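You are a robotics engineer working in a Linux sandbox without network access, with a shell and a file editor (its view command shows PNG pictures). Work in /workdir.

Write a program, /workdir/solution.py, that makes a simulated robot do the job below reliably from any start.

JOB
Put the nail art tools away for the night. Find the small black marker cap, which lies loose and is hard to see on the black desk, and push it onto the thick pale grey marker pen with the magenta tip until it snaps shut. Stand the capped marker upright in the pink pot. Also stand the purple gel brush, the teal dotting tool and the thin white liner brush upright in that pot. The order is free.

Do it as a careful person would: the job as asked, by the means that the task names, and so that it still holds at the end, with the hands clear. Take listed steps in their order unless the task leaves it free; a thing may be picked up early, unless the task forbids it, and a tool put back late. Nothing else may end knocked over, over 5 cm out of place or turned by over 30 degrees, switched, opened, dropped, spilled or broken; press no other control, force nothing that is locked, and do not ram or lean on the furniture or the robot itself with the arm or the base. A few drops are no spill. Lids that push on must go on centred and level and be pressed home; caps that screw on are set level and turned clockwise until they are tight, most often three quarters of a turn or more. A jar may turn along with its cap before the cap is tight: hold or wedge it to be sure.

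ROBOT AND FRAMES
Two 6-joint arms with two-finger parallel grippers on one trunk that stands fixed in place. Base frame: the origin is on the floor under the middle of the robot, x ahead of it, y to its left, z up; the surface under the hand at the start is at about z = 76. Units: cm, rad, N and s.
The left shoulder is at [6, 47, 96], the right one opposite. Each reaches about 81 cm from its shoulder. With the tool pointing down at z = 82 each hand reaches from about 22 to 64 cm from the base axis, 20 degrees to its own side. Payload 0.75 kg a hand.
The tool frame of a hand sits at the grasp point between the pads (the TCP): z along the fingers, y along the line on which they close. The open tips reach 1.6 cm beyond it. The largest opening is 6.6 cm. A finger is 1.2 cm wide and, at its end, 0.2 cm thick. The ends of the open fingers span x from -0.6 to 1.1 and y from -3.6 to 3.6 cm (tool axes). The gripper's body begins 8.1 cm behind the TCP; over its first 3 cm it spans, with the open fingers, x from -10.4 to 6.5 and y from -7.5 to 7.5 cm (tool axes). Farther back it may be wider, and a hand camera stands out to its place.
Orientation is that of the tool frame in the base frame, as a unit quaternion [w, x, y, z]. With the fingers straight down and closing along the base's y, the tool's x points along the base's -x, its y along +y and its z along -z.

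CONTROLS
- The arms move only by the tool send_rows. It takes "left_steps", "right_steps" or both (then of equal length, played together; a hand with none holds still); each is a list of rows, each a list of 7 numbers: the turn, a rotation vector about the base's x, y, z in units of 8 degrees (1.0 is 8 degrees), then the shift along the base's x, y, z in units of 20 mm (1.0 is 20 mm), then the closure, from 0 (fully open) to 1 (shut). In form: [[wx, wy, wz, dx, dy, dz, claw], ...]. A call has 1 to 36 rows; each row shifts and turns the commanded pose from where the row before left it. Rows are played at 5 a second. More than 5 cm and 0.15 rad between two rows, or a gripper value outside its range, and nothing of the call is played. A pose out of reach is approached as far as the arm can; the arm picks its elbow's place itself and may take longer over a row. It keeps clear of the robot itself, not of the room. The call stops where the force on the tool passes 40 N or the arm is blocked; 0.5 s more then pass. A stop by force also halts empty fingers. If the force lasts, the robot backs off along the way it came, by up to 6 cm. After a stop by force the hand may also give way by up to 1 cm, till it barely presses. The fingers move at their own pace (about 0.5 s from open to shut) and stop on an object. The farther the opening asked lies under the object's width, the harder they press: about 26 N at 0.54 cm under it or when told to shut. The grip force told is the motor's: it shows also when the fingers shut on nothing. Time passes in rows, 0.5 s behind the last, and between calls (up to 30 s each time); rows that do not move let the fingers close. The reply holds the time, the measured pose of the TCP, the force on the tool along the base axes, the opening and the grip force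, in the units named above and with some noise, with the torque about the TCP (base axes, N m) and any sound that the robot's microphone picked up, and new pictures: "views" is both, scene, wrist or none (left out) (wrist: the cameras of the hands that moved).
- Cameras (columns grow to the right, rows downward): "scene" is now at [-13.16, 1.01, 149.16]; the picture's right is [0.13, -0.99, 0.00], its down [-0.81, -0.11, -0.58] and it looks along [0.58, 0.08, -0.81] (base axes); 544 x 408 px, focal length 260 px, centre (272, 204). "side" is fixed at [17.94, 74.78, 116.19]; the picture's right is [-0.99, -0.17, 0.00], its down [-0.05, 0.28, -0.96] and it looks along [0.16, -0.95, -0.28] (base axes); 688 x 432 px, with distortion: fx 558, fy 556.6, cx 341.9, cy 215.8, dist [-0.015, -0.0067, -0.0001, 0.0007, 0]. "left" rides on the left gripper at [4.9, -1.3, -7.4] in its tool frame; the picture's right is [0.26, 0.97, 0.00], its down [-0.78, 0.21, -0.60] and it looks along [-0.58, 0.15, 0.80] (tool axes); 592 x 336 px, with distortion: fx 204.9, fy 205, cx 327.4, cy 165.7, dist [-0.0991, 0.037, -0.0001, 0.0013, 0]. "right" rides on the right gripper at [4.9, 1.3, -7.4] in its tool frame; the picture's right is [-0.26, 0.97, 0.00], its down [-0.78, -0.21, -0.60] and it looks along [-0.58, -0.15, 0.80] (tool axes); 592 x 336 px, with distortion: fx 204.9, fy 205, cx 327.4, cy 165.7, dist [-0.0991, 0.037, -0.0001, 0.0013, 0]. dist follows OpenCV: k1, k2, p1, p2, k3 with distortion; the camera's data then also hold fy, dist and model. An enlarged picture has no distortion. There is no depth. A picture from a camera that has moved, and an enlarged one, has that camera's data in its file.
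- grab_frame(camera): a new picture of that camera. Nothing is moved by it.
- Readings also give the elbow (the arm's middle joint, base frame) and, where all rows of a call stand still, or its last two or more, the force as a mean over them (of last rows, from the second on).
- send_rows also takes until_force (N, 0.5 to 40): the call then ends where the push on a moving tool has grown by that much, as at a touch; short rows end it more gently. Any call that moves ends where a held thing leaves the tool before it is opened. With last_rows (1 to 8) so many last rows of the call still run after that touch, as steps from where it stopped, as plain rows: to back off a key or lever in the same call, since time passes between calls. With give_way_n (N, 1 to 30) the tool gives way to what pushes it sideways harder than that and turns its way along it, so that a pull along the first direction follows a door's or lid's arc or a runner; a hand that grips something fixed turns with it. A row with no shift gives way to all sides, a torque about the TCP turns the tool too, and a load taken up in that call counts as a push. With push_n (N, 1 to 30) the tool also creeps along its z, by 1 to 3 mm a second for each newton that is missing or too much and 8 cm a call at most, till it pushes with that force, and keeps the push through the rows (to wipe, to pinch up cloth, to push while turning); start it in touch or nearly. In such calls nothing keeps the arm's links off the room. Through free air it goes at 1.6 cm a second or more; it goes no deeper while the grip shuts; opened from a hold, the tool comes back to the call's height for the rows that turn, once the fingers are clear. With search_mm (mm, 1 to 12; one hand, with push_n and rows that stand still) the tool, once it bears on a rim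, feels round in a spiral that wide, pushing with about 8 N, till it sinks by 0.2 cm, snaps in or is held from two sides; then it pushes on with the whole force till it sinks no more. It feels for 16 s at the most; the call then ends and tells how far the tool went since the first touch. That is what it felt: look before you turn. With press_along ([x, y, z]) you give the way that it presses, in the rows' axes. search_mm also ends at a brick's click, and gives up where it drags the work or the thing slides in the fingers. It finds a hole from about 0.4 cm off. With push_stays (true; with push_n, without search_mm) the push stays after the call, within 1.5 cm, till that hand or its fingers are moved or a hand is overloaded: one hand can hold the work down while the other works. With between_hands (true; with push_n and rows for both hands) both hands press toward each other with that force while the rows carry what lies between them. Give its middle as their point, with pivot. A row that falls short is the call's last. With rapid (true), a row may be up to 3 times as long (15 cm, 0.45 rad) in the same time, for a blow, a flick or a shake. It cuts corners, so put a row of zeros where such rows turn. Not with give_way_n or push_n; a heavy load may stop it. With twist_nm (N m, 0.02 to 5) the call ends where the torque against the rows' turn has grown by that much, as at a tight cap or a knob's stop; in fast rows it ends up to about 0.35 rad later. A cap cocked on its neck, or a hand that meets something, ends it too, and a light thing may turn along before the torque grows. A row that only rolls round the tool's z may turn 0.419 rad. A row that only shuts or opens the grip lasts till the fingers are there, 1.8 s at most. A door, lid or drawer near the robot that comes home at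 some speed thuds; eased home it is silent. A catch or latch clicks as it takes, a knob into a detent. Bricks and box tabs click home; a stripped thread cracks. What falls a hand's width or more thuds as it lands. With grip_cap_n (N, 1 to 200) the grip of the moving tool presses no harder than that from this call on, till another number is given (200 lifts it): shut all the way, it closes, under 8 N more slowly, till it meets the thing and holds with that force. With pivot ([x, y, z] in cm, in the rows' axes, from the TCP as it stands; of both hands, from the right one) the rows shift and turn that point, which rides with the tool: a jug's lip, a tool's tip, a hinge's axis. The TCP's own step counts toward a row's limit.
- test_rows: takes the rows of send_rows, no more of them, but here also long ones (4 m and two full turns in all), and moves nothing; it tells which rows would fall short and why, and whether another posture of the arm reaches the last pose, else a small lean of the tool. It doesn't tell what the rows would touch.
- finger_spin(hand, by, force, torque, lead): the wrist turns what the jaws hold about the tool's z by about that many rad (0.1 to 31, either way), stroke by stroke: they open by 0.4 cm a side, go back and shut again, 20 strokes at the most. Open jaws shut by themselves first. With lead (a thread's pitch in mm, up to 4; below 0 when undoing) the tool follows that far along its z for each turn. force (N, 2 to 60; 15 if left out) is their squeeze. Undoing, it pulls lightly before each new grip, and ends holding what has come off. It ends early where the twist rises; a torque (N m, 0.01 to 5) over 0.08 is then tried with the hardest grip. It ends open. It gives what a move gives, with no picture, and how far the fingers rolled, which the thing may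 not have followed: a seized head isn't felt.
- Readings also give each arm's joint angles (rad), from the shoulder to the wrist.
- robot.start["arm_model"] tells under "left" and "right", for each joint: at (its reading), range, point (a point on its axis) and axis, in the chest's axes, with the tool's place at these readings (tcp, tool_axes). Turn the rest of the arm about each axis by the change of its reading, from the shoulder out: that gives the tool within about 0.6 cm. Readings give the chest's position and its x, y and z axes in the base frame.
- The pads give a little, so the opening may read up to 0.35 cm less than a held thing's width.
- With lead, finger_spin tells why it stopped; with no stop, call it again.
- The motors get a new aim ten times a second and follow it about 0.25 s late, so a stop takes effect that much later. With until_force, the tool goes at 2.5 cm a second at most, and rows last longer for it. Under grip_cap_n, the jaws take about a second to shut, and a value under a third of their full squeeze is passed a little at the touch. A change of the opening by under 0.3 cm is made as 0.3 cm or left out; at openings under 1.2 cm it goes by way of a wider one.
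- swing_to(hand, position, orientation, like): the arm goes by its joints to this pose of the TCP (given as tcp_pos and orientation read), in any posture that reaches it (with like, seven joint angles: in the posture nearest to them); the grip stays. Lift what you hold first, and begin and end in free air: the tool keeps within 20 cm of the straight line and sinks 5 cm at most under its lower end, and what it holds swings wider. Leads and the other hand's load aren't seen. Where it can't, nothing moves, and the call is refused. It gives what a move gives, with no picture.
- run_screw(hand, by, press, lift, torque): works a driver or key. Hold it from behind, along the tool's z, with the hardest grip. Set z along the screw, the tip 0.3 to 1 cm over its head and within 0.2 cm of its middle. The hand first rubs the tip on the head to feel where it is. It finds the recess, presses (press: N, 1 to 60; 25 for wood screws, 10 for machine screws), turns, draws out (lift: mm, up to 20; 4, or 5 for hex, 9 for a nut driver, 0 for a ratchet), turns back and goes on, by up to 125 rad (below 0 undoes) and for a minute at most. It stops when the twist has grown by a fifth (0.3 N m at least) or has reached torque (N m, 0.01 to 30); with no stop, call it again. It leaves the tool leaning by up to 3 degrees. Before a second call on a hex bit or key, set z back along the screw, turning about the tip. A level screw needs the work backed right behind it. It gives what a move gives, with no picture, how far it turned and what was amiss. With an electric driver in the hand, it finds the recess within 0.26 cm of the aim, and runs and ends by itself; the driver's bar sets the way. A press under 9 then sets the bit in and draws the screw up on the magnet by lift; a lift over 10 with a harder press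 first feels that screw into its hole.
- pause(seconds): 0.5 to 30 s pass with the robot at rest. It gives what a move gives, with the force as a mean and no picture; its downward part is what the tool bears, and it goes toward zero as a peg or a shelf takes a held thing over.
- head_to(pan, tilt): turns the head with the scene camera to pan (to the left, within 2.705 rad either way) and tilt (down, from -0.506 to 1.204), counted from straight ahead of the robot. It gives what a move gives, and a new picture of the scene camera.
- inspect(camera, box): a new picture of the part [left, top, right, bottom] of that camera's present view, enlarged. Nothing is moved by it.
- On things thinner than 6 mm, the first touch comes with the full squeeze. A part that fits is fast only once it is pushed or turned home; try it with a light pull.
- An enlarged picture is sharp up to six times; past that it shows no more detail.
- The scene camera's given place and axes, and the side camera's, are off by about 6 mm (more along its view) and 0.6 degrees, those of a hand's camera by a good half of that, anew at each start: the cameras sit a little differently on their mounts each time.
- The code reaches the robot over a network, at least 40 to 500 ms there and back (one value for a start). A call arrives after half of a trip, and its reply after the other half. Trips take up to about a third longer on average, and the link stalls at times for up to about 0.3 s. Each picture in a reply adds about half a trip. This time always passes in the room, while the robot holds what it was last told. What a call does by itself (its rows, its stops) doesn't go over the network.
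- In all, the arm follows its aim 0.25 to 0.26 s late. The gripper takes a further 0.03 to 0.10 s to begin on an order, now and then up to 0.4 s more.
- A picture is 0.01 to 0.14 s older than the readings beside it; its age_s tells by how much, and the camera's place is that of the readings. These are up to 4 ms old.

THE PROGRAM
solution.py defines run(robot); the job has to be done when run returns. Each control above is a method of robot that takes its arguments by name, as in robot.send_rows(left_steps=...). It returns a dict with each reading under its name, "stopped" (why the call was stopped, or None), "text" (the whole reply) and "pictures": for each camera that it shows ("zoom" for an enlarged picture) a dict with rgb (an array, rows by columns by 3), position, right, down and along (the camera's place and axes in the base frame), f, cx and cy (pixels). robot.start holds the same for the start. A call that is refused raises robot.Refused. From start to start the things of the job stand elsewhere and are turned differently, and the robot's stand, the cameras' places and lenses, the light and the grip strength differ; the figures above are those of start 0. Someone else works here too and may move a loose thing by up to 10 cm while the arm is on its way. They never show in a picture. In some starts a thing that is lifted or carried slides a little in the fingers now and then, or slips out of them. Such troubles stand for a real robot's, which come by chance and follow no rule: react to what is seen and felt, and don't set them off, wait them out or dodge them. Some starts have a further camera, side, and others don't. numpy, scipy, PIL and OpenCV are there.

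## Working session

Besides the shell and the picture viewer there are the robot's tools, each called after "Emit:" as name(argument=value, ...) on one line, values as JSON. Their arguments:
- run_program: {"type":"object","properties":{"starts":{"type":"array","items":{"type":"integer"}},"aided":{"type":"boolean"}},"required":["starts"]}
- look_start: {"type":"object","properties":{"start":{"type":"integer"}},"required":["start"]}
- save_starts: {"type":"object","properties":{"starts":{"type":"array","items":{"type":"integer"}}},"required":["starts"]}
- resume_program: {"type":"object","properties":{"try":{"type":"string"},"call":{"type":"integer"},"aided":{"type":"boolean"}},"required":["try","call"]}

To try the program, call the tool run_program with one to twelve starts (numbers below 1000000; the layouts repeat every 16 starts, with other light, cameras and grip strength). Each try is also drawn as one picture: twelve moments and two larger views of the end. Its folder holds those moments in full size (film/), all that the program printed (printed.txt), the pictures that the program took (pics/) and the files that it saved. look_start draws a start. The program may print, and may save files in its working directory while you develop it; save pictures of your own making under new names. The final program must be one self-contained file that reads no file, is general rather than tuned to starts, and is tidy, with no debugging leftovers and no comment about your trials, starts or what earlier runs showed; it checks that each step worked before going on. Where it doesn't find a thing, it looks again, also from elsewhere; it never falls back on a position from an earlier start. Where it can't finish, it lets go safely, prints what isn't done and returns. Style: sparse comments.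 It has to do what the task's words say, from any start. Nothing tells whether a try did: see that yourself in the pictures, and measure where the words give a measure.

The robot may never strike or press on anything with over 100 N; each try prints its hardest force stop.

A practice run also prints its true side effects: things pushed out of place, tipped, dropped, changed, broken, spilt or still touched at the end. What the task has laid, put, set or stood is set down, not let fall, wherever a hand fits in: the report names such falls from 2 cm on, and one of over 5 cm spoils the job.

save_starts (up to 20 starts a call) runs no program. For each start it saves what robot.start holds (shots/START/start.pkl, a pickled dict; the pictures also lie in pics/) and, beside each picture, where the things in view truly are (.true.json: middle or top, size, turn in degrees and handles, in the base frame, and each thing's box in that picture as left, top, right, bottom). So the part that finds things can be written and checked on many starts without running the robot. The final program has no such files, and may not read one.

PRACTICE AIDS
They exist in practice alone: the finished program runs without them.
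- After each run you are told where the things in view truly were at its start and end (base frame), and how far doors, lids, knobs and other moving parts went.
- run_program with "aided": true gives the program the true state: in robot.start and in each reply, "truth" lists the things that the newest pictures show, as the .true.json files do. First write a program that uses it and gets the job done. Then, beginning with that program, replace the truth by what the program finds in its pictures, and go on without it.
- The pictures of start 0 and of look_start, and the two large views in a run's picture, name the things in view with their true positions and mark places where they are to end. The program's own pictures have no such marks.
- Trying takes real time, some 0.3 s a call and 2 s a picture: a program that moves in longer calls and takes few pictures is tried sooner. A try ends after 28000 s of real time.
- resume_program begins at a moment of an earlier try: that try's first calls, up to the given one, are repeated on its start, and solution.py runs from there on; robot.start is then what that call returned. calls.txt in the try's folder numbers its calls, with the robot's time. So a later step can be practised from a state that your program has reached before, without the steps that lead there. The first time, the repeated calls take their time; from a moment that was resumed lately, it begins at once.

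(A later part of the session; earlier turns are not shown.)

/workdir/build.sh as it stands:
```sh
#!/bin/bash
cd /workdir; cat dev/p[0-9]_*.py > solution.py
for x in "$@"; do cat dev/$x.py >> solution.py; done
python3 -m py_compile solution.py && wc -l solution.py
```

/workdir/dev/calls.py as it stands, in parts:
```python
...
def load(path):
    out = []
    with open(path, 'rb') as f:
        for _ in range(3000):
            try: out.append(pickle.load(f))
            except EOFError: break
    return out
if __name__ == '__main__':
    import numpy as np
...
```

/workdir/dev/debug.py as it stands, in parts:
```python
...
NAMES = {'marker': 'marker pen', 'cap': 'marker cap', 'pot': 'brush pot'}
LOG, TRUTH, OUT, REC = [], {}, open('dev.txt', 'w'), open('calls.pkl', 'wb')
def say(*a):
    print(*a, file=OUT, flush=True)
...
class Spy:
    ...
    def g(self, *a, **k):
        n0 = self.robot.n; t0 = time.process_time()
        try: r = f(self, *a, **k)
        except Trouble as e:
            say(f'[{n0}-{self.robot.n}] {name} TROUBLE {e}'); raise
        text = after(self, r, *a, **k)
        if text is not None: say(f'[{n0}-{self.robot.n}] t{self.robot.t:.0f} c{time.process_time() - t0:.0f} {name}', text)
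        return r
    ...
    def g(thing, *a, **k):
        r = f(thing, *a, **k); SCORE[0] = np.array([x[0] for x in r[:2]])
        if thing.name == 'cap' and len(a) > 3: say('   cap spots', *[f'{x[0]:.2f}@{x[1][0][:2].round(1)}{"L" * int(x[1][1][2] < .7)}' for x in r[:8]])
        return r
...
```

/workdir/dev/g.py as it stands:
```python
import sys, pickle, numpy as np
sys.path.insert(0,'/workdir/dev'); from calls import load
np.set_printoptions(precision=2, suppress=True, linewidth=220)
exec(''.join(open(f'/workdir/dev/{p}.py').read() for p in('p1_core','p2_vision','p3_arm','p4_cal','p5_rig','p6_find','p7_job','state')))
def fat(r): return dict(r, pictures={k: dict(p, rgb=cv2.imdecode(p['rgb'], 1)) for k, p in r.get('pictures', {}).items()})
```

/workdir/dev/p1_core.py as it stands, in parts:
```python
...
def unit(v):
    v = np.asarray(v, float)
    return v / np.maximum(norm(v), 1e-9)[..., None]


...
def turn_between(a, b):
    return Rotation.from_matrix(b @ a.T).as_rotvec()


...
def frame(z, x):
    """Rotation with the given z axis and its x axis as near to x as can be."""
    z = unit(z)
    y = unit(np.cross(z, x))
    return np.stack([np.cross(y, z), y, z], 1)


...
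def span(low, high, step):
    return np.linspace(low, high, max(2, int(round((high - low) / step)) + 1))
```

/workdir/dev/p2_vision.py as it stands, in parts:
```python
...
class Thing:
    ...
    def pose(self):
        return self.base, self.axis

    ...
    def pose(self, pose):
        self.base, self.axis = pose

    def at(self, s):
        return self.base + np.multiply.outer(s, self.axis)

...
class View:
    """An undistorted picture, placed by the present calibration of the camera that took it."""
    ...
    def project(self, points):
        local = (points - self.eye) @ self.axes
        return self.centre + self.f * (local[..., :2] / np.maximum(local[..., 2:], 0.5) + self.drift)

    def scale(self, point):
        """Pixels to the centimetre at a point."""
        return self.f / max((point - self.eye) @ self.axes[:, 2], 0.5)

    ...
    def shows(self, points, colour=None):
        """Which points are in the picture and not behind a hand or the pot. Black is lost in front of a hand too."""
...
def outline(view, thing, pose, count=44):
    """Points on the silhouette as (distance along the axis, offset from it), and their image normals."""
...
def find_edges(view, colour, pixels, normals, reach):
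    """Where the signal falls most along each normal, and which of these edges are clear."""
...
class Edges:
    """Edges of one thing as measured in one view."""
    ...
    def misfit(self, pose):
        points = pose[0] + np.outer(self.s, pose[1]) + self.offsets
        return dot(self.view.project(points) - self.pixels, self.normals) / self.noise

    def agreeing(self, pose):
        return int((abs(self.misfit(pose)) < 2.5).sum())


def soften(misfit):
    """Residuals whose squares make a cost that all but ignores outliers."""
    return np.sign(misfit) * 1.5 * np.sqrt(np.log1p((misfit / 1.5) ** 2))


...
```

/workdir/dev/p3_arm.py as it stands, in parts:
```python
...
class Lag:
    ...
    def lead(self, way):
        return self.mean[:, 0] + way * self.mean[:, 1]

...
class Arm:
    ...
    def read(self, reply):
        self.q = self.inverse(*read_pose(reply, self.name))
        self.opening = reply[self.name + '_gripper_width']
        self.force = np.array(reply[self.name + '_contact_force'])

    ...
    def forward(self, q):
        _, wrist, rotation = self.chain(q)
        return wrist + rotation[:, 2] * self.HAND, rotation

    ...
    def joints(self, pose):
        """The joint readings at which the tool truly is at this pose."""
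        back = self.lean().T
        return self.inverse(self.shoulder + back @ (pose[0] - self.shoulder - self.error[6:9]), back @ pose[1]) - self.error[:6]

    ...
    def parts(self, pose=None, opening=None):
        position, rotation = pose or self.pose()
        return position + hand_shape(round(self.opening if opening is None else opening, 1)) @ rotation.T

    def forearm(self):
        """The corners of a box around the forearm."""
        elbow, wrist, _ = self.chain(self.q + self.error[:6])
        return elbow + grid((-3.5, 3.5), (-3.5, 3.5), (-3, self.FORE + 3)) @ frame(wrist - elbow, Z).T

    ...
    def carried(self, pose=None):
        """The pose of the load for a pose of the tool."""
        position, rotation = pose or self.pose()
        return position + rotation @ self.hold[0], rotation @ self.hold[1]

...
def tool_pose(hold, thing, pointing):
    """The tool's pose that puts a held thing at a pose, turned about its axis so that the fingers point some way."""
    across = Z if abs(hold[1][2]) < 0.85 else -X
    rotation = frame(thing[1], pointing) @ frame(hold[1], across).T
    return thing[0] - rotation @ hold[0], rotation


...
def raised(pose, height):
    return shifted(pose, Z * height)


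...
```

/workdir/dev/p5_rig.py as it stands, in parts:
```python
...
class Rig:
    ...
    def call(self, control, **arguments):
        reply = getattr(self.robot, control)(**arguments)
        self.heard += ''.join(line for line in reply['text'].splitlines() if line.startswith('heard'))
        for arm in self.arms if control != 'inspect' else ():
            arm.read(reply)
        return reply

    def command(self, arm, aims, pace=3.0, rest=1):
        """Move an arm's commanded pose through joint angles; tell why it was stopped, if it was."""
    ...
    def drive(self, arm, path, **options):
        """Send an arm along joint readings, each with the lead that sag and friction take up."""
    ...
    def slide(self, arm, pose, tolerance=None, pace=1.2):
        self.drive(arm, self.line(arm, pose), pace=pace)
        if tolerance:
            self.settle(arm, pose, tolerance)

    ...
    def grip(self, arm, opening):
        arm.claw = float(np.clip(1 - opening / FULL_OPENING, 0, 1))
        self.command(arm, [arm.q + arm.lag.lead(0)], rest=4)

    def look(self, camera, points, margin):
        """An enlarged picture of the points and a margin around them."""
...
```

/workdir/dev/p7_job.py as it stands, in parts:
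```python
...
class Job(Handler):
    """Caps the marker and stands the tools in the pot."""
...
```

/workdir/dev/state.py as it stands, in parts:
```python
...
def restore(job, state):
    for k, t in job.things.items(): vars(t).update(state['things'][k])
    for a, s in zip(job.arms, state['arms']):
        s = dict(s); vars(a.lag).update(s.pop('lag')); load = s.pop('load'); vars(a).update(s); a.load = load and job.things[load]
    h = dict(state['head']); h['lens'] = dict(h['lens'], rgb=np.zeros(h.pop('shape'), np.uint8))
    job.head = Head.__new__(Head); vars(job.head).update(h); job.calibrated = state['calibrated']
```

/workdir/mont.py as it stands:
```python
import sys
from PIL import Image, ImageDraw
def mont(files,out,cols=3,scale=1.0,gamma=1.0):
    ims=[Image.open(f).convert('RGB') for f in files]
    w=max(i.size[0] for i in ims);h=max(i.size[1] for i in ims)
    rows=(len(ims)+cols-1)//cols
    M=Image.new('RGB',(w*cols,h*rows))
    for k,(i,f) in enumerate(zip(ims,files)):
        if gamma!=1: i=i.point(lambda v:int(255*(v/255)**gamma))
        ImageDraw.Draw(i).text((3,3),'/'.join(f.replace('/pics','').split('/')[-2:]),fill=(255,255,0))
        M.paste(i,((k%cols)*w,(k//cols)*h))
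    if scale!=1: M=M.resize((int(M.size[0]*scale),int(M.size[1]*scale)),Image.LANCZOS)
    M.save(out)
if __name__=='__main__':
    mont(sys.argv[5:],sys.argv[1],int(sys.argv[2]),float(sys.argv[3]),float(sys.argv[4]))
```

```bash
cd /workdir && cat > dev/expbase.py <<'EOF'


# ================= development only: experiments from a saved state
def resumed(robot, folder, call):
    with open(folder + '/calls.pkl', 'rb') as f: start = pickle.load(f)[2]
    start['pictures'] = {k: dict(p, rgb=cv2.imdecode(p['rgb'], 1)) for k, p in start['pictures'].items()}
    robot.start = start
    job = Job(robot); restore(job, pickle.load(open(folder + '/states.pkl', 'rb'))[call])
    return job
def tr(name): t = TRUTH[NAMES.get(name, name)]; return np.array(t['centre']), t['tilt']
def show(job, arm, tag, home):
    p, R = arm.pose(); (c, ct), (m, mt) = tr('cap'), tr('marker')
    say(tag, job.robot.n, 'dp', p - home[0], 'dr', (turn_between(home[1], R) * 1e3).round(), 'F', arm.force.round(), 'w', arm.opening, 'cap-m', c - m - [0, 0, 5.3], ct, 'm', m, mt, 'lead', ((arm.aim - arm.q) * 1e3).round(), job.heard)
def jac(arm, q):
    p, R = arm.forward(q); return np.array([np.r_[(arm.forward(q + d)[0] - p) / 100, turn_between(R, arm.forward(q + d)[1])] / 1e-5 for d in np.eye(6) * 1e-5]).T
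def snaps(job):
    pts = job.marker.at(np.array([9, 14]))
    return [job.look(c, pts, 1.2) for c in job.arms]
EOF
cat > dev/exp.py <<'EOF'
def _run(robot):
    job = resumed(robot, '/workdir/runs/009_start11', 82)
    arm, marker = job.arms[1], job.marker
    job.call('pause', seconds=.5)
    snaps(job)
    (c, _), (m, _) = tr('cap'), tr('marker')
    seat = job.cap.base + (m + [0, 0, 5.3] - c) + OFFSET, Z
    home = tool_pose(arm.hold, seat, arm.pose()[1][:, 2])
    job.slide(arm, raised(home, 2.1), 0.08); show(job, arm, 'hover', home); snaps(job)
    job.slide(arm, raised(home, 1.4), 0.08, pace=.4); show(job, arm, 'in', home); snaps(job)
    job.slide(arm, raised(home, 1.0), pace=.4); show(job, arm, 'in', home); snaps(job)
    C = np.array([3.2, 4.2, 2.2, 3, 3, 3]) * 1e-3
    for k in range(24):
        p, R = arm.pose()
        if 'snap' in job.heard or arm.force[2] > 35: break
        aim = arm.aim + C * (jac(arm, arm.q).T @ [0, 0, -2.5, 0, 0, 0])
        aim += arm.joints((home[0] * [1, 1, 0] + Z * p[2], home[1])) - arm.joints((home[0] * [1, 1, 0] + Z * prev, home[1])) if k else 0
        prev = p[2]
        stopped = job.command(arm, [aim], pace=0.3, rest=2); show(job, arm, 'push', home)
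        if k % 4 == 3: snaps(job)
        if stopped: break
    snaps(job)
    job.drive(arm, [arm.q]); job.grip(arm, 2.4); show(job, arm, 'open', home); snaps(job)
OFFSET = np.zeros(3)
EOF
./build.sh state debug expbase exp
```

```text
1680 solution.py
```

Emit:
resume_program(try="009_start11", call=82, aided=true)

```text
start 11: the program ran to its end; ended at 237 s after 40 calls; force stops 1, the hardest at 40 N; side effects: marker is still touched; picture: runs/010_start11/film.png
truly, at the start (base frame, cm): marker pen middle [39.1, -5.0, 76.6], turned -90.0 degrees; brush pot middle [42.4, -11.9, 79.8], turned 163.0 degrees; gel brush middle [30.9, 3.0, 76.4], turned -90.0 degrees; dotting tool middle [30.7, -19.0, 76.4], turned -90.0 degrees; liner brush middle [45.7, 7.0, 76.4], turned -90.0 degrees; marker cap middle [45.0, -18.0, 77.1], turned -90.0 degrees; gel polish box lid middle [61.4, -35.8, 77.9], turned to -0.0 degrees (shut 0.0, open 150.0); gel polish box middle [61.6, -35.7, 76.9], turned -72.0 degrees; mixing cup middle [67.9, -33.8, 76.8], turned -90.0 degrees; nail buffer middle [70.8, -35.2, 77.9], turned -87.0 degrees; gel polish bottle middle [54.5, -57.7, 78.0], turned -46.0 degrees; nail buffer middle [70.4, -35.1, 76.6], turned -86.0 degrees; ten second key middle [75.1, -46.1, 85.1], slid to -0.0 (shut 0.0, open 0.2); swatch stick middle [57.0, -57.9, 76.2], turned -64.0 degrees; thirty second key middle [76.6, -47.9, 85.5], slid to -0.0 (shut 0.0, open 0.2); swatch stick middle [71.8, -44.3, 77.2], turned 19.0 degrees
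truly, at the end (base frame, cm): marker pen middle [37.9, -4.3, 81.9], turned 3.0 degrees; brush pot middle [50.3, -14.8, 79.8], turned 163.0 degrees; gel brush middle [30.9, 3.0, 76.4], turned -90.0 degrees; dotting tool middle [30.8, -19.0, 76.4], turned -90.0 degrees; liner brush middle [45.7, 7.0, 76.4], turned -90.0 degrees; marker cap middle [38.0, -3.6, 88.0], turned -57.0 degrees; nail tip case lid middle [71.9, -8.0, 77.9], turned to -0.0 degrees (shut 0.0, open 115.0); nail tip case middle [72.0, -8.0, 76.9], turned -90.0 degrees; false nail tip middle [72.0, -8.8, 76.4], turned 4.0 degrees; false nail tip middle [72.4, -7.0, 76.4], turned -2.0 degrees; false nail tip middle [72.4, -10.6, 76.4], turned 10.0 degrees; jar lid middle [72.0, -15.0, 78.1], turned -90.0 degrees; emery board middle [75.0, 6.0, 76.2], turned -90.0 degrees; gel polish box lid middle [61.4, -35.8, 77.9], turned to -0.0 degrees (shut 0.0, open 150.0); gel polish box middle [61.6, -35.7, 76.9], turned -72.0 degrees; mixing cup middle [67.9, -33.8, 76.8], turned -90.0 degrees
truly, parts that move: gel polish box lid turns from 0 (shut) to 150 (open) degrees: -0 at the start, -0 to -0 on the way, -0 at the end; ten second key slides from 0 (shut) to 2 (open) mm: -0 at the start, -0 to -0 on the way, -0 at the end; thirty second key slides from 0 (shut) to 2 (open) mm: -0 at the start, -0 to -0 on the way, -0 at the end; nail tip case lid turns from 0 (shut) to 115 (open) degrees: -0 at the start, -0 to -0 on the way, -0 at the end
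```

```bash
cd /workdir && cut -c1-230 runs/010_start11/dev.txt; ls runs/010_start11/pics | tr '\n' ' '
```

```text
[4-7] t203 c0 settle tol 0.08 r dp [ 0.01 -0.01  0.03] dr 0.005 F [-4 -7  4]
hover 7 dp [ 0.01 -0.01  2.13] dr [ 2. -3. -3.] F [-4. -7.  4.] w 1.09 cap-m [0.1 0.  2.2] 0 m [37.9 -4.3 81.9] 0 lead [  7.  11. -12. -19.  -4.  12.] 
[10-10] t206 c0 settle tol 0.08 r dp [ 0.    0.01 -0.07] dr 0.003 F [3 2 6]
in 10 dp [0.   0.01 1.33] dr [-2. -1.  3.] F [3. 2. 6.] w 1.09 cap-m [0.1 0.  1.4] 0 m [37.9 -4.3 81.9] 0 lead [  7.   8.   3. -17.  -9.  13.] 
in 13 dp [0.   0.03 1.15] dr [-0. -2. -0.] F [3. 1. 9.] w 1.09 cap-m [0.1 0.  1.2] 0 m [37.9 -4.3 81.9] 0 lead [  6.  11.   4. -15. -11.  11.] 
push 16 dp [0.04 0.07 1.15] dr [ 6.  2. -5.] F [ 2.  0. 10.] w 1.09 cap-m [0.1 0.1 1.2] 0 m [37.9 -4.3 81.9] 0 lead [  8.  16.   5. -24.  -8.  13.] 
push 17 dp [0.04 0.1  1.13] dr [ 9.  1. -2.] F [ 7.  6. 14.] w 1.09 cap-m [0.1 0.1 1.2] 1 m [37.9 -4.3 81.9] 0 lead [  9.  21.   6. -28.  -5.  19.] 
push 18 dp [-0.03  0.12  1.04] dr [10.  2. -2.] F [ 4.  3. 18.] w 1.02 cap-m [0.  0.2 1.2] 3 m [37.9 -4.3 81.9] 0 lead [  8.  27.   5. -31.  -3.  21.] 
push 19 dp [-0.04  0.16  1.04] dr [11.  2. -5.] F [ 5.  3. 18.] w 0.99 cap-m [0.  0.2 1.2] 3 m [37.9 -4.3 81.9] 0 lead [  7.  33.   7. -31.  -1.  17.] 
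push 22 dp [-0.06  0.18  1.02] dr [13.  3. -5.] F [ 1.  1. 17.] w 0.99 cap-m [0.  0.3 1.2] 3 m [37.9 -4.3 81.9] 0 lead [  7.  39.   8. -34.  -1.  18.] 
push 23 dp [-0.09  0.2   1.01] dr [14.  4. -3.] F [-0.  0. 20.] w 0.99 cap-m [0.  0.3 1.2] 3 m [37.9 -4.3 81.9] 0 lead [  8.  44.  10. -38.  -0.  22.] 
push 24 dp [-0.1  0.2  1. ] dr [13.  3. -5.] F [-5. -4. 20.] w 0.99 cap-m [0.  0.3 1.2] 4 m [37.9 -4.3 81.9] 0 lead [  6.  50.  11. -35.   0.  18.] 
push 25 dp [-0.1   0.23  0.98] dr [15.  1. -4.] F [ 5.  5. 25.] w 0.99 cap-m [0.  0.4 1.2] 4 m [37.9 -4.3 81.9] 0 lead [  6.  56.  12. -37.   4.  20.] 
push 28 dp [-0.1   0.22  0.92] dr [15.  1. -4.] F [ 3.  4. 26.] w 0.99 cap-m [-0.1  0.4  1.2] 6 m [37.9 -4.3 81.9] 0 lead [  6.  61.  13. -38.   5.  21.] 
push 29 dp [-0.12  0.19  0.84] dr [11.  0. -4.] F [ 1. -0. 27.] w 0.99 cap-m [-0.1  0.4  1.2] 10 m [37.9 -4.3 81.9] 0 lead [  5.  67.  15. -32.   4.  16.] 
push 30 dp [-0.14  0.11  0.36] dr [ 4.  6. -5.] F [ 5.  5. 27.] w 0.99 cap-m [-0.1  0.5  0.9] 29 m [37.9 -4.3 81.9] 0 lead [  6.  65.  17. -33.   4.  15.] 
push 31 dp [-0.2   0.03 -0.22] dr [ 3. 10. -4.] F [ 2.  2. 29.] w 0.96 cap-m [-0.1  0.7  0.8] 35 m [37.8 -4.4 81.9] 1 lead [  7.  70.  16. -36.   1.  19.] 
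  STOP 34 stopped in row 4 (right hand): the force on the tool passed its limit at 40 N (the readings are from after the stop); the commanded pose is now the measured one
push 34 dp [-0.04  0.14 -0.25] dr [15.  5. -8.] F [-0. -2.  1.] w 0.96 cap-m [0.  0.7 0.8] 36 m [37.9 -4.3 81.9] 0 lead [0. 0. 0. 0. 0. 0.] 
open 38 dp [-0.06  0.14 -0.23] dr [13.  0. -4.] F [4. 3. 1.] w 2.37 cap-m [0.1 0.7 0.8] 36 m [37.9 -4.3 81.9] 0 lead [-1.  0. -0.  3.  5. -1.] 
calls 40 time 235.6 cpu 1.449307168
108_zoom.json 108_zoom.png 109_zoom.json 109_zoom.png 115_zoom.json 115_zoom.png 116_zoom.json 116_zoom.png 118_zoom.json 118_zoom.png 119_zoom.json 119_zoom.png 121_zoom.json 121_zoom.png 122_zoom.json 122_zoom.png 128_zoom.json 128_zoom.png 129_zoom.json 129_zoom.png 134_zoom.json 134_zoom.png 135_zoom.json 135_zoom.png 141_zoom.json 141_zoom.png 142_zoom.json 142_zoom.png 144_zoom.json 144_zoom.png 145_zoom.json 145_zoom.png 148_zoom.json 148_zoom.png 149_zoom.json 149_zoom.png 
```

```bash
cd /workdir && cat > dev/exp.py <<'EOF'
def _run(robot):
    job = resumed(robot, '/workdir/runs/009_start11', 82)
    arm, marker = job.arms[1], job.marker
    job.call('pause', seconds=.5)
    snaps(job)
    (c, _), (m, _) = tr('cap'), tr('marker')
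    seat = job.cap.base + (m + [0, 0, 5.3] - c) + OFFSET, Z
    home = tool_pose(arm.hold, seat, arm.pose()[1][:, 2])
    job.slide(arm, raised(home, 2.1), 0.08); show(job, arm, 'hover', home)
    job.slide(arm, raised(home, 1.4), 0.08, pace=.4); show(job, arm, 'in', home); snaps(job)
    job.slide(arm, raised(home, 1.0), pace=.4); show(job, arm, 'in', home)
    C = np.array([3.2, 4.2, 2.2, 1, 1, 1]) * 1e-3
    for k in range(24):
        p, R = arm.pose()
        if 'snap' in job.heard or arm.force[2] > 35: break
        aim = arm.aim + C * (jac(arm, arm.q).T @ [0, 0, -2.5, 0, 0, 0])
        aim += 0.7 * (arm.joints((home[0] * [1, 1, 0] + Z * p[2], home[1])) - arm.q)
        stopped = job.command(arm, [aim], pace=0.3, rest=2); show(job, arm, 'push', home)
        if k % 4 == 3: snaps(job)
        if stopped: break
    snaps(job)
    job.drive(arm, [arm.q]); job.grip(arm, 2.4); show(job, arm, 'open', home); snaps(job)
OFFSET = np.array([-0.04, -0.03, 0])
EOF
./build.sh state debug expbase exp
```

```text
1679 solution.py
```

Emit:
resume_program(try="009_start11", call=82, aided=true)

```text
start 11: the program ran to its end; ended at 225 s after 25 calls; force stops 0; side effects: marker is still touched; picture: runs/011_start11/film.png
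truly, at the start (base frame, cm): marker pen middle [39.1, -5.0, 76.6], turned -90.0 degrees; brush pot middle [42.4, -11.9, 79.8], turned 163.0 degrees; gel brush middle [30.9, 3.0, 76.4], turned -90.0 degrees; dotting tool middle [30.7, -19.0, 76.4], turned -90.0 degrees; liner brush middle [45.7, 7.0, 76.4], turned -90.0 degrees; marker cap middle [45.0, -18.0, 77.1], turned -90.0 degrees; gel polish box lid middle [61.4, -35.8, 77.9], turned to -0.0 degrees (shut 0.0, open 150.0); gel polish box middle [61.6, -35.7, 76.9], turned -72.0 degrees; mixing cup middle [67.9, -33.8, 76.8], turned -90.0 degrees; nail buffer middle [70.8, -35.2, 77.9], turned -87.0 degrees; gel polish bottle middle [54.5, -57.7, 78.0], turned -46.0 degrees; nail buffer middle [70.4, -35.1, 76.6], turned -86.0 degrees; ten second key middle [75.1, -46.1, 85.1], slid to -0.0 (shut 0.0, open 0.2); swatch stick middle [57.0, -57.9, 76.2], turned -64.0 degrees; thirty second key middle [76.6, -47.9, 85.5], slid to -0.0 (shut 0.0, open 0.2); swatch stick middle [71.8, -44.3, 77.2], turned 19.0 degrees
truly, at the end (base frame, cm): marker pen middle [37.9, -4.3, 81.9], turned 3.0 degrees; brush pot middle [50.3, -14.8, 79.8], turned 163.0 degrees; gel brush middle [30.9, 3.0, 76.4], turned -90.0 degrees; dotting tool middle [30.8, -19.0, 76.4], turned -90.0 degrees; liner brush middle [45.7, 7.0, 76.4], turned -90.0 degrees; marker cap middle [37.9, -4.3, 87.3], turned -59.0 degrees; nail tip case lid middle [71.9, -8.0, 77.9], turned to -0.0 degrees (shut 0.0, open 115.0); nail tip case middle [72.0, -8.0, 76.9], turned -90.0 degrees; false nail tip middle [72.0, -8.8, 76.4], turned 4.0 degrees; false nail tip middle [72.4, -7.0, 76.4], turned -2.0 degrees; false nail tip middle [72.4, -10.6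, 76.4], turned 10.0 degrees; jar lid middle [72.0, -15.0, 78.1], turned -90.0 degrees; glitter jar middle [72.0, -15.0, 77.1], turned -90.0 degrees; emery board middle [75.0, 6.0, 76.2], turned -90.0 degrees; gel polish box lid middle [61.4, -35.8, 77.9], turned to -0.0 degrees (shut 0.0, open 150.0); gel polish box middle [61.6, -35.7, 76.9], turned -72.0 degrees
truly, parts that move: gel polish box lid turns from 0 (shut) to 150 (open) degrees: -0 at the start, -0 to -0 on the way, -0 at the end; ten second key slides from 0 (shut) to 2 (open) mm: -0 at the start, -0 to -0 on the way, -0 at the end; thirty second key slides from 0 (shut) to 2 (open) mm: -0 at the start, -0 to -0 on the way, -0 at the end; nail tip case lid turns from 0 (shut) to 115 (open) degrees: -0 at the start, -0 to -0 on the way, -0 at the end
```

```bash
cd /workdir && cut -c1-230 runs/011_start11/dev.txt; ls runs/011_start11/pics | grep png | tr '\n' ' '
```

```text
[4-4] t200 c0 settle tol 0.08 r dp [ 0.05 -0.03  0.04] dr 0.003 F [12 13 -3]
hover 4 dp [ 0.05 -0.03  2.14] dr [ 2. -1. -2.] F [12. 13. -3.] w 1.09 cap-m [ 0.1 -0.1  2.2] 0 m [37.9 -4.3 81.9] 0 lead [  3. -36.   3. -18. -12.  13.] 
[5-7] t204 c0 settle tol 0.08 r dp [ 0.01  0.05 -0.01] dr 0.003 F [11 12 -5]
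in 7 dp [0.01 0.05 1.39] dr [ 2.  2. -1.] F [11. 12. -5.] w 1.09 cap-m [0.  0.  1.5] 0 m [37.9 -4.3 81.9] 0 lead [  6. -38.   3. -20. -11.  14.] 
in 10 dp [0.06 0.01 1.14] dr [ 6. -8.  0.] F [-10.  -9.   4.] w 1.09 cap-m [0.1 0.  1.2] 0 m [37.9 -4.3 81.9] 0 lead [  5.  11.  -3. -19.  -3.  18.] 
push 11 dp [-0.03 -0.02  1.15] dr [ 3. -1. -4.] F [-6. -7.  6.] w 1.09 cap-m [ 0.  -0.1  1.2] 0 m [37.9 -4.3 81.9] 0 lead [  5.  19.  -6. -20.   0.  15.] 
push 12 dp [-0.04 -0.02  1.15] dr [ 4. -0. -4.] F [-3. -3. 10.] w 1.09 cap-m [ 0.  -0.1  1.2] 0 m [37.9 -4.3 81.9] 0 lead [  6.  27.  -9. -24.   5.  16.] 
push 13 dp [-0.04 -0.    1.13] dr [1. 8. 0.] F [-8. -9. 10.] w 1.09 cap-m [ 0.  -0.1  1.2] 1 m [37.9 -4.3 81.9] 0 lead [  8.  29.  -2. -30.  -3.  19.] 
push 14 dp [-0.1  -0.07  0.62] dr [-10.   8.   1.] F [ 1.  0. 10.] w 0.99 cap-m [-0.1 -0.2  0.8] 9 m [37.9 -4.3 81.9] 0 lead [  6.  26.  -1. -26.  -4.  16.] 
push 17 dp [-0.11 -0.04  0.19] dr [-13.   8.   1.] F [ 3.  3. 11.] w 0.99 cap-m [ 0.  -0.1  0.4] 4 m [37.8 -4.3 81.9] 1 lead [  4.  22.   4. -21.  -7.  11.] 
push 18 dp [-0.08 -0.04 -0.03] dr [-14.   7.  -2.] F [ 3.  3. 14.] w 0.99 cap-m [ 0.  -0.1  0.2] 3 m [37.8 -4.3 81.9] 0 lead [  2.  22.  11. -13. -15.  -0.] 
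  SOUND 19 heard: snap
push 19 dp [ 0.01  0.03 -0.16] dr [ 6.  5. -4.] F [ 8.  7. 18.] w 0.99 cap-m [0.  0.  0.1] 1 m [37.9 -4.3 81.9] 0 lead [  5.  26.   6. -28.  -4.  10.] heard: snap
open 23 dp [-0.03  0.06 -0.12] dr [ 6.  7. -3.] F [-4. -4. -2.] w 2.4 cap-m [0.  0.  0.1] 0 m [37.9 -4.3 81.9] 0 lead [  5. -13.  -5. -21.  -9.  17.] heard: snap
calls 25 time 224.1 cpu 1.109751245
109_zoom.png 110_zoom.png 115_zoom.png 116_zoom.png 123_zoom.png 124_zoom.png 129_zoom.png 130_zoom.png 133_zoom.png 134_zoom.png 
```

```bash
cd /workdir && cat > dev/exp.py <<'EOF'
def _run(robot):
    job = resumed(robot, '/workdir/runs/009_start11', 82)
    arm, marker = job.arms[1], job.marker
    pointing = arm.pose()[1][:, 2]
    for offset in [(0, .25), (.25, 0), (0, -.25), (-.25, 0), (.25, .25), (-.25, .25), (.1, -.1)]:
        job.call('pause', seconds=.5); snaps(job); job.heard = ''
        (c, ct), (m, _) = tr('cap'), tr('marker')
        if ct > 12 or m[2] > 82.1: say('disturbed', ct, m); break
        seat = arm.carried()[0] + (m + [0, 0, 5.3] - c) + np.r_[offset, 0], Z
        home = tool_pose(arm.hold, seat, pointing)
        say('--- offset', offset)
        job.slide(arm, raised(home, 2.1), 0.1)
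        job.slide(arm, raised(home, 1.4), 0.1, pace=.4); show(job, arm, 'in', home)
        r = job.call('send_rows', right_steps=[[0] * 6 + [1]] * 5, push_n=18, search_mm=4, press_along=[0, 0, -1])
        say([l for l in r['text'].splitlines() if not l.startswith(('left', 'right_', 'chest', 'head', 'right joints'))])
        arm.aim = arm.q; show(job, arm, 'search', home); snaps(job)
        job.call('send_rows', right_steps=[[0] * 6 + [1]] * 3); show(job, arm, 'after', home)
        for k in range(8):
            if arm.pose()[0][2] > home[0][2] + 2.3: break
            job.call('send_rows', right_steps=[[0, 0, 0, 0, 0, .2, 1]] * 3); show(job, arm, 'up', home)
        arm.aim = arm.q + arm.lag.lead(np.array([0, -1, 0, 0, 0, 0]))
EOF
./build.sh state debug expbase exp
```

```text
1677 solution.py
```

Emit:
resume_program(try="009_start11", call=82, aided=true)

```text
start 11: the program ran to its end; ended at 277 s after 40 calls; force stops 0; side effects: marker is still touched; marker/cap is still touched; picture: runs/012_start11/film.png
truly, at the start (base frame, cm): marker pen middle [39.1, -5.0, 76.6], turned -90.0 degrees; brush pot middle [42.4, -11.9, 79.8], turned 163.0 degrees; gel brush middle [30.9, 3.0, 76.4], turned -90.0 degrees; dotting tool middle [30.7, -19.0, 76.4], turned -90.0 degrees; liner brush middle [45.7, 7.0, 76.4], turned -90.0 degrees; marker cap middle [45.0, -18.0, 77.1], turned -90.0 degrees; gel polish box lid middle [61.4, -35.8, 77.9], turned to -0.0 degrees (shut 0.0, open 150.0); gel polish box middle [61.6, -35.7, 76.9], turned -72.0 degrees; mixing cup middle [67.9, -33.8, 76.8], turned -90.0 degrees; nail buffer middle [70.8, -35.2, 77.9], turned -87.0 degrees; gel polish bottle middle [54.5, -57.7, 78.0],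 turned -46.0 degrees; nail buffer middle [70.4, -35.1, 76.6], turned -86.0 degrees; ten second key middle [75.1, -46.1, 85.1], slid to -0.0 (shut 0.0, open 0.2); swatch stick middle [57.0, -57.9, 76.2], turned -64.0 degrees; thirty second key middle [76.6, -47.9, 85.5], slid to -0.0 (shut 0.0, open 0.2); swatch stick middle [71.8, -44.3, 77.2], turned 19.0 degrees
truly, at the end (base frame, cm): marker pen middle [37.7, -4.3, 81.9], turned 0.0 degrees; brush pot middle [50.3, -14.8, 79.8], turned 163.0 degrees; gel brush middle [30.9, 3.0, 76.4], turned -90.0 degrees; dotting tool middle [30.8, -19.0, 76.4], turned -90.0 degrees; liner brush middle [45.7, 7.0, 76.4], turned -90.0 degrees; marker cap middle [38.6, -5.4, 90.5], turned -59.0 degrees; nail tip case lid middle [71.9, -8.0, 77.9], turned to -0.0 degrees (shut 0.0, open 115.0); false nail tip middle [72.0, -5.2, 76.4], turned -8.0 degrees; nail tip case middle [72.0, -8.0, 76.9], turned -90.0 degrees; false nail tip middle [72.0, -8.8, 76.4], turned 4.0 degrees; false nail tip middle [72.4, -7.0, 76.4], turned -2.0 degrees; false nail tip middle [72.4, -10.6, 76.4], turned 10.0 degrees; jar lid middle [72.0, -15.0, 78.1], turned -90.0 degrees; glitter jar middle [72.0, -15.0, 77.1], turned -90.0 degrees; emery board middle [75.0, 6.0, 76.2], turned -90.0 degrees; gel polish box lid middle [61.4, -35.8, 77.9], turned to -0.0 degrees (shut 0.0, open 150.0)
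truly, parts that move: gel polish box lid turns from 0 (shut) to 150 (open) degrees: -0 at the start, -0 to -0 on the way, -0 at the end; ten second key slides from 0 (shut) to 2 (open) mm: -0 at the start, -0 to -0 on the way, -0 at the end; thirty second key slides from 0 (shut) to 2 (open) mm: -0 at the start, -0 to -0 on the way, -0 at the end; nail tip case lid turns from 0 (shut) to 115 (open) degrees: -0 at the start, -0 to -0 on the way, -0 at the end
```

```bash
cd /workdir && cut -c1-330 runs/012_start11/dev.txt | sed 's/lead.*//' | grep -v settle
```

```text
--- offset (0, 0.25)
in 8 dp [0.01 0.02 1.34] dr [ 0.  1. -0.] F [ 6.  6. -5.] w 1.09 cap-m [0.  0.2 1.4] 0 m [37.9 -4.3 81.9] 0 
['time: 224.5', 'the right tool went since the first touch: [0.08, 0.13, 0.0]']
search 9 dp [0.55 0.5  1.11] dr [ 58. -44. -20.] F [ 7.  6. 17.] w 0.99 cap-m [0.3 0.5 1.3] 8 m [38.2 -4.1 81.9] 2 
after 12 dp [0.58 0.51 1.11] dr [ 60. -45. -21.] F [ 4.  3. 16.] w 0.99 cap-m [0.3 0.5 1.3] 8 m [38.2 -4.1 81.9] 2 
up 13 dp [0.21 0.29 1.13] dr [ 44. -31.  -1.] F [-8. -7.  3.] w 0.99 cap-m [0.2 0.4 1.3] 8 m [38.  -4.2 81.9] 1 
up 14 dp [ 0.02 -0.03  1.17] dr [ 23. -17.   5.] F [-8. -8. -3.] w 0.99 cap-m [0.1 0.1 1.3] 10 m [37.9 -4.2 81.9] 1 
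up 15 dp [-0.03 -0.1   1.57] dr [ 7. -8.  5.] F [-4. -4. -6.] w 0.99 cap-m [0.  0.  1.7] 10 m [37.9 -4.2 81.9] 1 
up 16 dp [-0.03 -0.13  2.06] dr [-1.  4.  5.] F [ -1.  -1. -11.] w 0.99 cap-m [ 0.  -0.1  2.2] 11 m [37.9 -4.2 81.9] 1 
up 17 dp [ 0.05 -0.07  3.17] dr [-2.  1.  3.] F [ -0.   1. -10.] w 0.99 cap-m [0.1 0.1 3.3] 11 m [37.9 -4.3 81.9] 1 
--- offset (0.25, 0)
in 28 dp [-0.07  0.07  1.4 ] dr [0. 0. 2.] F [13. 12.  6.] w 0.99 cap-m [0.2 0.1 1.3] 11 m [37.9 -4.3 81.9] 1 
['time: 265.3', 'the right tool went since the first touch: [0.09, 0.16, -0.05]']
search 29 dp [0.1  0.35 1.32] dr [ 34. -14.   4.] F [ 0.  7. 16.] w 0.99 cap-m [0.4 0.4 1.3] 9 m [37.9 -4.3 81.9] 1 
after 32 dp [0.15 0.34 1.31] dr [ 36. -16.   4.] F [ 1.  8. 16.] w 0.99 cap-m [0.4 0.4 1.3] 9 m [37.9 -4.3 81.9] 1 
up 33 dp [-0.08  0.09  1.33] dr [20. -4.  8.] F [-8. -1.  5.] w 0.99 cap-m [0.3 0.2 1.3] 9 m [37.8 -4.4 81.9] 1 
up 34 dp [-0.21 -0.28  1.42] dr [ 1. 11. 13.] F [-10.  -2.  -3.] w 0.99 cap-m [ 0.2 -0.2  1.3] 11 m [37.7 -4.4 81.9] 2 
up 35 dp [-0.32 -0.51  1.69] dr [-18.  23.  16.] F [-8.  0. -6.] w 0.99 cap-m [ 0.1 -0.5  1.6] 12 m [37.7 -4.3 81.9] 4 
up 36 dp [ 0.28 -1.17  2.12] dr [-34.  27.   6.] F [ -2.  -0. -10.] w 0.99 cap-m [ 0.7 -1.1  2. ] 13 m [37.7 -4.3 81.9] 4 
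up 37 dp [ 0.36 -1.08  3.19] dr [-35.  28.   6.] F [-1.  0. -9.] w 0.99 cap-m [ 0.8 -1.1  3.1] 13 m [37.7 -4.3 81.9] 4 
disturbed 13 [37.7 -4.3 81.9]
calls 40 time 276.3 cpu 1.125462973
```

```bash
cd /workdir && python3 mont.py v/m.png 2 1.0 0.5 runs/010_start11/pics/{108,109,118,119}_zoom.png runs/011_start11/pics/{115,116}_zoom.png
```

```text
(no output)
```

View /workdir/v/m.png

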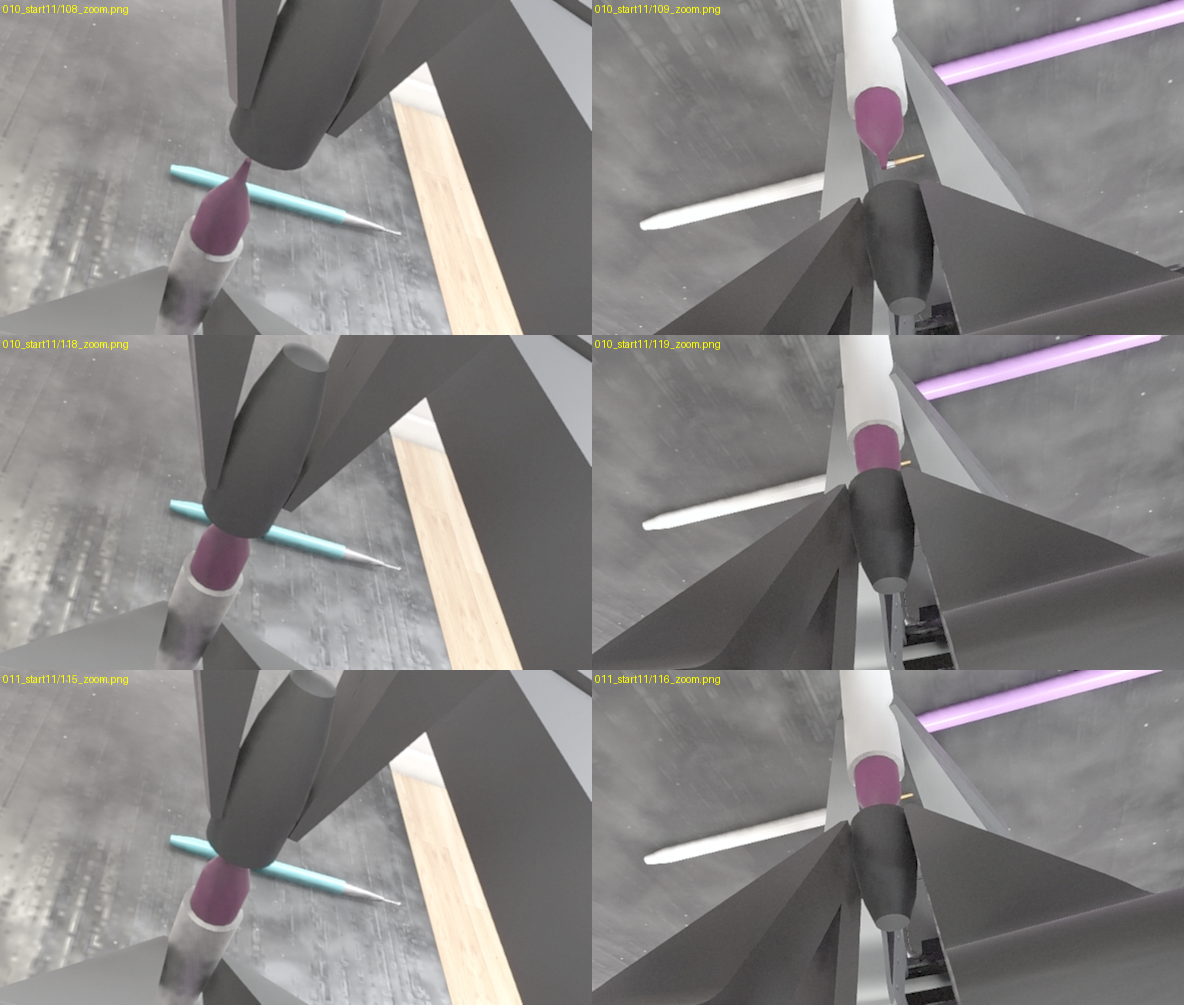

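```bash
cd /workdir && cat > dev/t_gap.py <<'EOF'
exec(open('/workdir/dev/g.py').read())
class Rim(Edges):
    """The edge of the cap's mouth where it crosses the marker's neck."""
    def __init__(self, view, cap, pose, marker_pose, reach):
        self.view, self.thing = view, cap
        base, axis = pose
        facing, side, _ = frame(axis, view.eye - base).T
        fan = span(-0.9, 0.9, 0.09)[:, None]
        offsets = (facing * np.cos(fan) + side * np.sin(fan)) * cap.radius
        pixels = view.project(base + offsets)
        normals = unit(np.gradient(pixels, axis=0)[:, ::-1] * [1, -1])
        normals *= np.sign(normals @ (view.project(base + axis) - view.project(base)))[:, None]
        found, clear = find_edges(view, 'magenta', pixels, normals, reach * view.scale(base))
        a, b = view.project(marker_pose[0] + np.outer([10, 11], marker_pose[1]))
        off = abs((found - a) @ (unit(b - a)[::-1] * [1, -1])) / view.scale(base)
        clear &= (off < 0.3) & view.shows(base + offsets * 1.1)
        self.s, self.offsets, self.normals, self.pixels = np.zeros(clear.sum()), offsets[clear], normals[clear], found[clear]
        self.noise, self.expected = 0.5 + 0.01 * view.scale(base), len(fan)
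def draw(v, items, name):
    im = (255 * (np.clip(v.rgb, 0, 255) / 255) ** .5).astype(np.uint8)[..., ::-1].copy()
    im = cv2.resize(im, None, fx=2, fy=2, interpolation=cv2.INTER_CUBIC)
    for e, pose in items:
        s, o, _ = outline(v, e.thing, pose)
        for p in v.project(pose[0] + np.outer(s, pose[1]) + o): cv2.circle(im, tuple(np.clip(2 * p, -9, 1999).astype(int).tolist()), 1, (0, 0, 255))
        for p, m in zip(e.pixels, e.misfit(pose)): cv2.circle(im, tuple((2 * p).astype(int).tolist()), 2, (0, 255, 0) if abs(m) < 2.5 else (255, 128, 0))
    c = (2 * v.project(items[-1][1][0])).astype(int); x0, y0 = np.clip(c - 280, 0, [im.shape[1] - 560, im.shape[0] - 560])
    cv2.imwrite(name, im[y0:y0 + 560, x0:x0 + 560])
def offset(job, arm, views, tag=None):
    marker, cap = job.marker, job.cap
    base, axis = arm.carried(); R = arm.pose()[1]
    spread = np.r_[.25, .25, .1, .1, .04, .1, .08, .03, .03, .01, .01]
    def poses(z):
        x = z * spread
        views[0].drift = x[7:9]
        ax = unit(axis + np.cross(R[:, 1], axis) * x[6])
        ma = unit(marker.axis + [x[9], x[10], 0])
        return (marker.at(10.1) + x[:3] - ma * 10.1, ma), (base + axis * .45 + R @ x[3:6] - ax * .45, ax)
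    z = np.zeros(len(spread))
    for reach in (.35, .2, .1, .06):
        m, c = poses(z)
        E = [(Edges(v, marker, m, reach), 0) for v in views] + [(Rim(v, cap, c, m, reach), 1) for v in views] + [(Edges(v, cap, c, reach), 1) for v in views][:CAPS]
        def res(z):
            p = poses(z)
            return np.concatenate([soften(e.misfit(p[k]) * min(1, .1 / reach)) for e, k in E] + [z])
        r = least_squares(res, z, max_nfev=20); z = r.x
    p = poses(z)
    if tag:
        for v in views: draw(v, [(e, p[k]) for e, k in E if e.view is v], f'/tmp/gap_{tag}_{v.camera.name}.png')
    m, c = p
    return c[0] - m[0] - m[1] * ((c[0] - m[0]) @ m[1]) + Z * ((c[0] - m[0]) @ m[1] - 10.1), z * spread, [(e.agreeing(p[k]), e.expected) for e, k in E]
class Dummy: pass
def job_at(base, call):
    c0 = load(base + '/calls.pkl'); d = Dummy(); d.start = fat(c0[0][2]); job = Job(d)
    restore(job, pickle.load(open(base + '/states.pkl', 'rb'))[call]); return job
def pairs(job, run):
    c = load(run + '/calls.pkl'); views = []
    for n, (name, k, r) in enumerate(c[1:], 1):
        if name != 'inspect':
            for a in job.arms:
                a.read(r)
                if a.load: a.load.pose = a.carried()
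            views = []; continue
        cam = job.arms[k['camera'] == 'right']
        blocks = np.concatenate([arm.parts()[:10] if arm is cam else [*arm.parts(), arm.forearm()] for arm in job.arms])
        views.append(View(fat(r)['pictures']['zoom'], cam, blocks))
        if len(views) == 2:
            T = {t['name']: t for t in r['truth']}
            yield n, views, np.array(T['marker cap']['centre']) - T['marker pen']['centre'] - [0, 0, 5.3], T['marker cap']['tilt']
if __name__ == '__main__':
  for CAPS in (0,):
    for run in sys.argv[1:]:
        job = job_at('runs/009_start11', 82)
        for n, views, d, tilt in pairs(job, run):
            o, x, ag = offset(job, job.arms[1], views, f'{run[5:8]}_{n}')
            print(run[5:8], n, 'true', d, tilt, 'seen', o, 'm', x[:3], 'c', x[3:7], [int(a) for a, b in ag])
EOF
timeout 300 python3 dev/t_gap.py runs/010_start11 runs/011_start11 runs/012_start11
```

```text
010 3 true [-0.1  0.4  2.3] 1 seen [-0.03  0.08  2.14] m [-0.05 -0.04  0.22] c [ 0.16 -0.    0.24  0.01] [11, 19, 2, 2]
010 9 true [0.1 0.  2.2] 0 seen [ 0.13 -0.34  2.36] m [-0.06  0.02  0.13] c [ 0.03 -0.    0.01  0.01] [13, 19, 0, 4]
010 12 true [0.  0.  1.4] 0 seen [ 0.07 -0.01  1.3 ] m [-0.06 -0.06  0.25] c [-0.08  0.06  0.21 -0.04] [12, 17, 7, 9]
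010 15 true [0.1 0.  1.2] 0 seen [0.1  0.01 1.17] m [-0.08 -0.09  0.23] c [-0.07  0.04  0.18 -0.04] [9, 15, 4, 8]
010 21 true [0.  0.3 1.2] 3 seen [-0.01 -0.03  1.4 ] m [-0.03  0.08  0.08] c [-0.14  0.05  0.01 -0.04] [3, 14, 3, 9]
010 27 true [-0.1  0.4  1.2] 5 seen [-0.03  0.33  1.15] m [-0.04 -0.07  0.23] c [-0.22  0.03  0.1  -0.07] [7, 15, 4, 11]
010 33 true [-0.1  0.7  0.8] 35 seen [ 0.   -0.2   0.11] m [-0.02  0.07  0.06] c [-0.  0. -0.  0.] [1, 8, 0, 0]
010 36 true [0.  0.7 0.9] 36 seen [ 0.02 -0.2   0.09] m [-0.    0.11  0.04] c [-0.  0.  0. -0.] [1, 7, 0, 0]
010 40 true [0.1 0.7 0.8] 36 seen [ 0.06 -0.1   0.02] m [-0.05  0.03  0.11] c [-0. -0.  0.  0.] [2, 13, 0, 0]
011 3 true [-0.1  0.4  2.3] 1 seen [-0.01  0.05  2.13] m [-0.08 -0.04  0.21] c [0.19 0.   0.25 0.02] [11, 19, 2, 2]
011 9 true [0.  0.  1.5] 0 seen [0.05 0.01 1.42] m [-0.07 -0.09  0.23] c [-0.09  0.05  0.18 -0.04] [12, 16, 5, 9]
011 16 true [ 0.  -0.2  0.7] 8 seen [ 0.01 -0.07  0.67] m [-0.11 -0.1   0.22] c [-0.08  0.07  0.15 -0.04] [6, 12, 2, 10]
011 21 true [0.  0.  0.1] 1 seen [ 0.   -0.36  0.23] m [ 0.    0.12 -0.  ] c [-0. -0. -0. -0.] [2, 5, 0, 0]
011 25 true [0.  0.  0.1] 0 seen [ 0.08 -0.06  0.28] m [-0.09 -0.13 -0.  ] c [ 0.  0.  0. -0.] [2, 8, 0, 0]
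012 3 true [-0.1  0.4  2.3] 1 seen [-0.01  0.05  2.13] m [-0.08 -0.04  0.21] c [0.19 0.   0.25 0.02] [11, 19, 2, 2]
012 11 true [0.3 0.5 1.3] 8 seen [0.33 0.11 1.37] m [0.02 0.21 0.15] c [0.02 0.   0.   0.  ] [4, 17, 5, 4]
012 20 true [0.1 0.1 3.5] 11 seen [ 0.2  -0.23  3.53] m [-0.07  0.08  0.17] c [-0. -0. -0.  0.] [14, 19, 0, 0]
012 31 true [0.4 0.4 1.3] 9 seen [0.34 0.24 1.22] m [-0.01  0.02  0.23] c [-0.01 -0.02  0.12 -0.02] [10, 17, 8, 6]
012 40 true [ 0.9 -1.1  3.2] 13 seen [ 0.83 -1.17  3.43] m [-0.04  0.01  0.03] c [ 0. -0. -0.  0.] [5, 16, 0, 0]
```

```bash
cd /workdir && python3 mont.py v/m.png 3 0.85 1.0 /tmp/gap_010_12_left.png /tmp/gap_010_12_right.png /tmp/gap_010_21_left.png /tmp/gap_010_21_right.png /tmp/gap_011_16_left.png /tmp/gap_011_25_right.png
```

```text
(no output)
```

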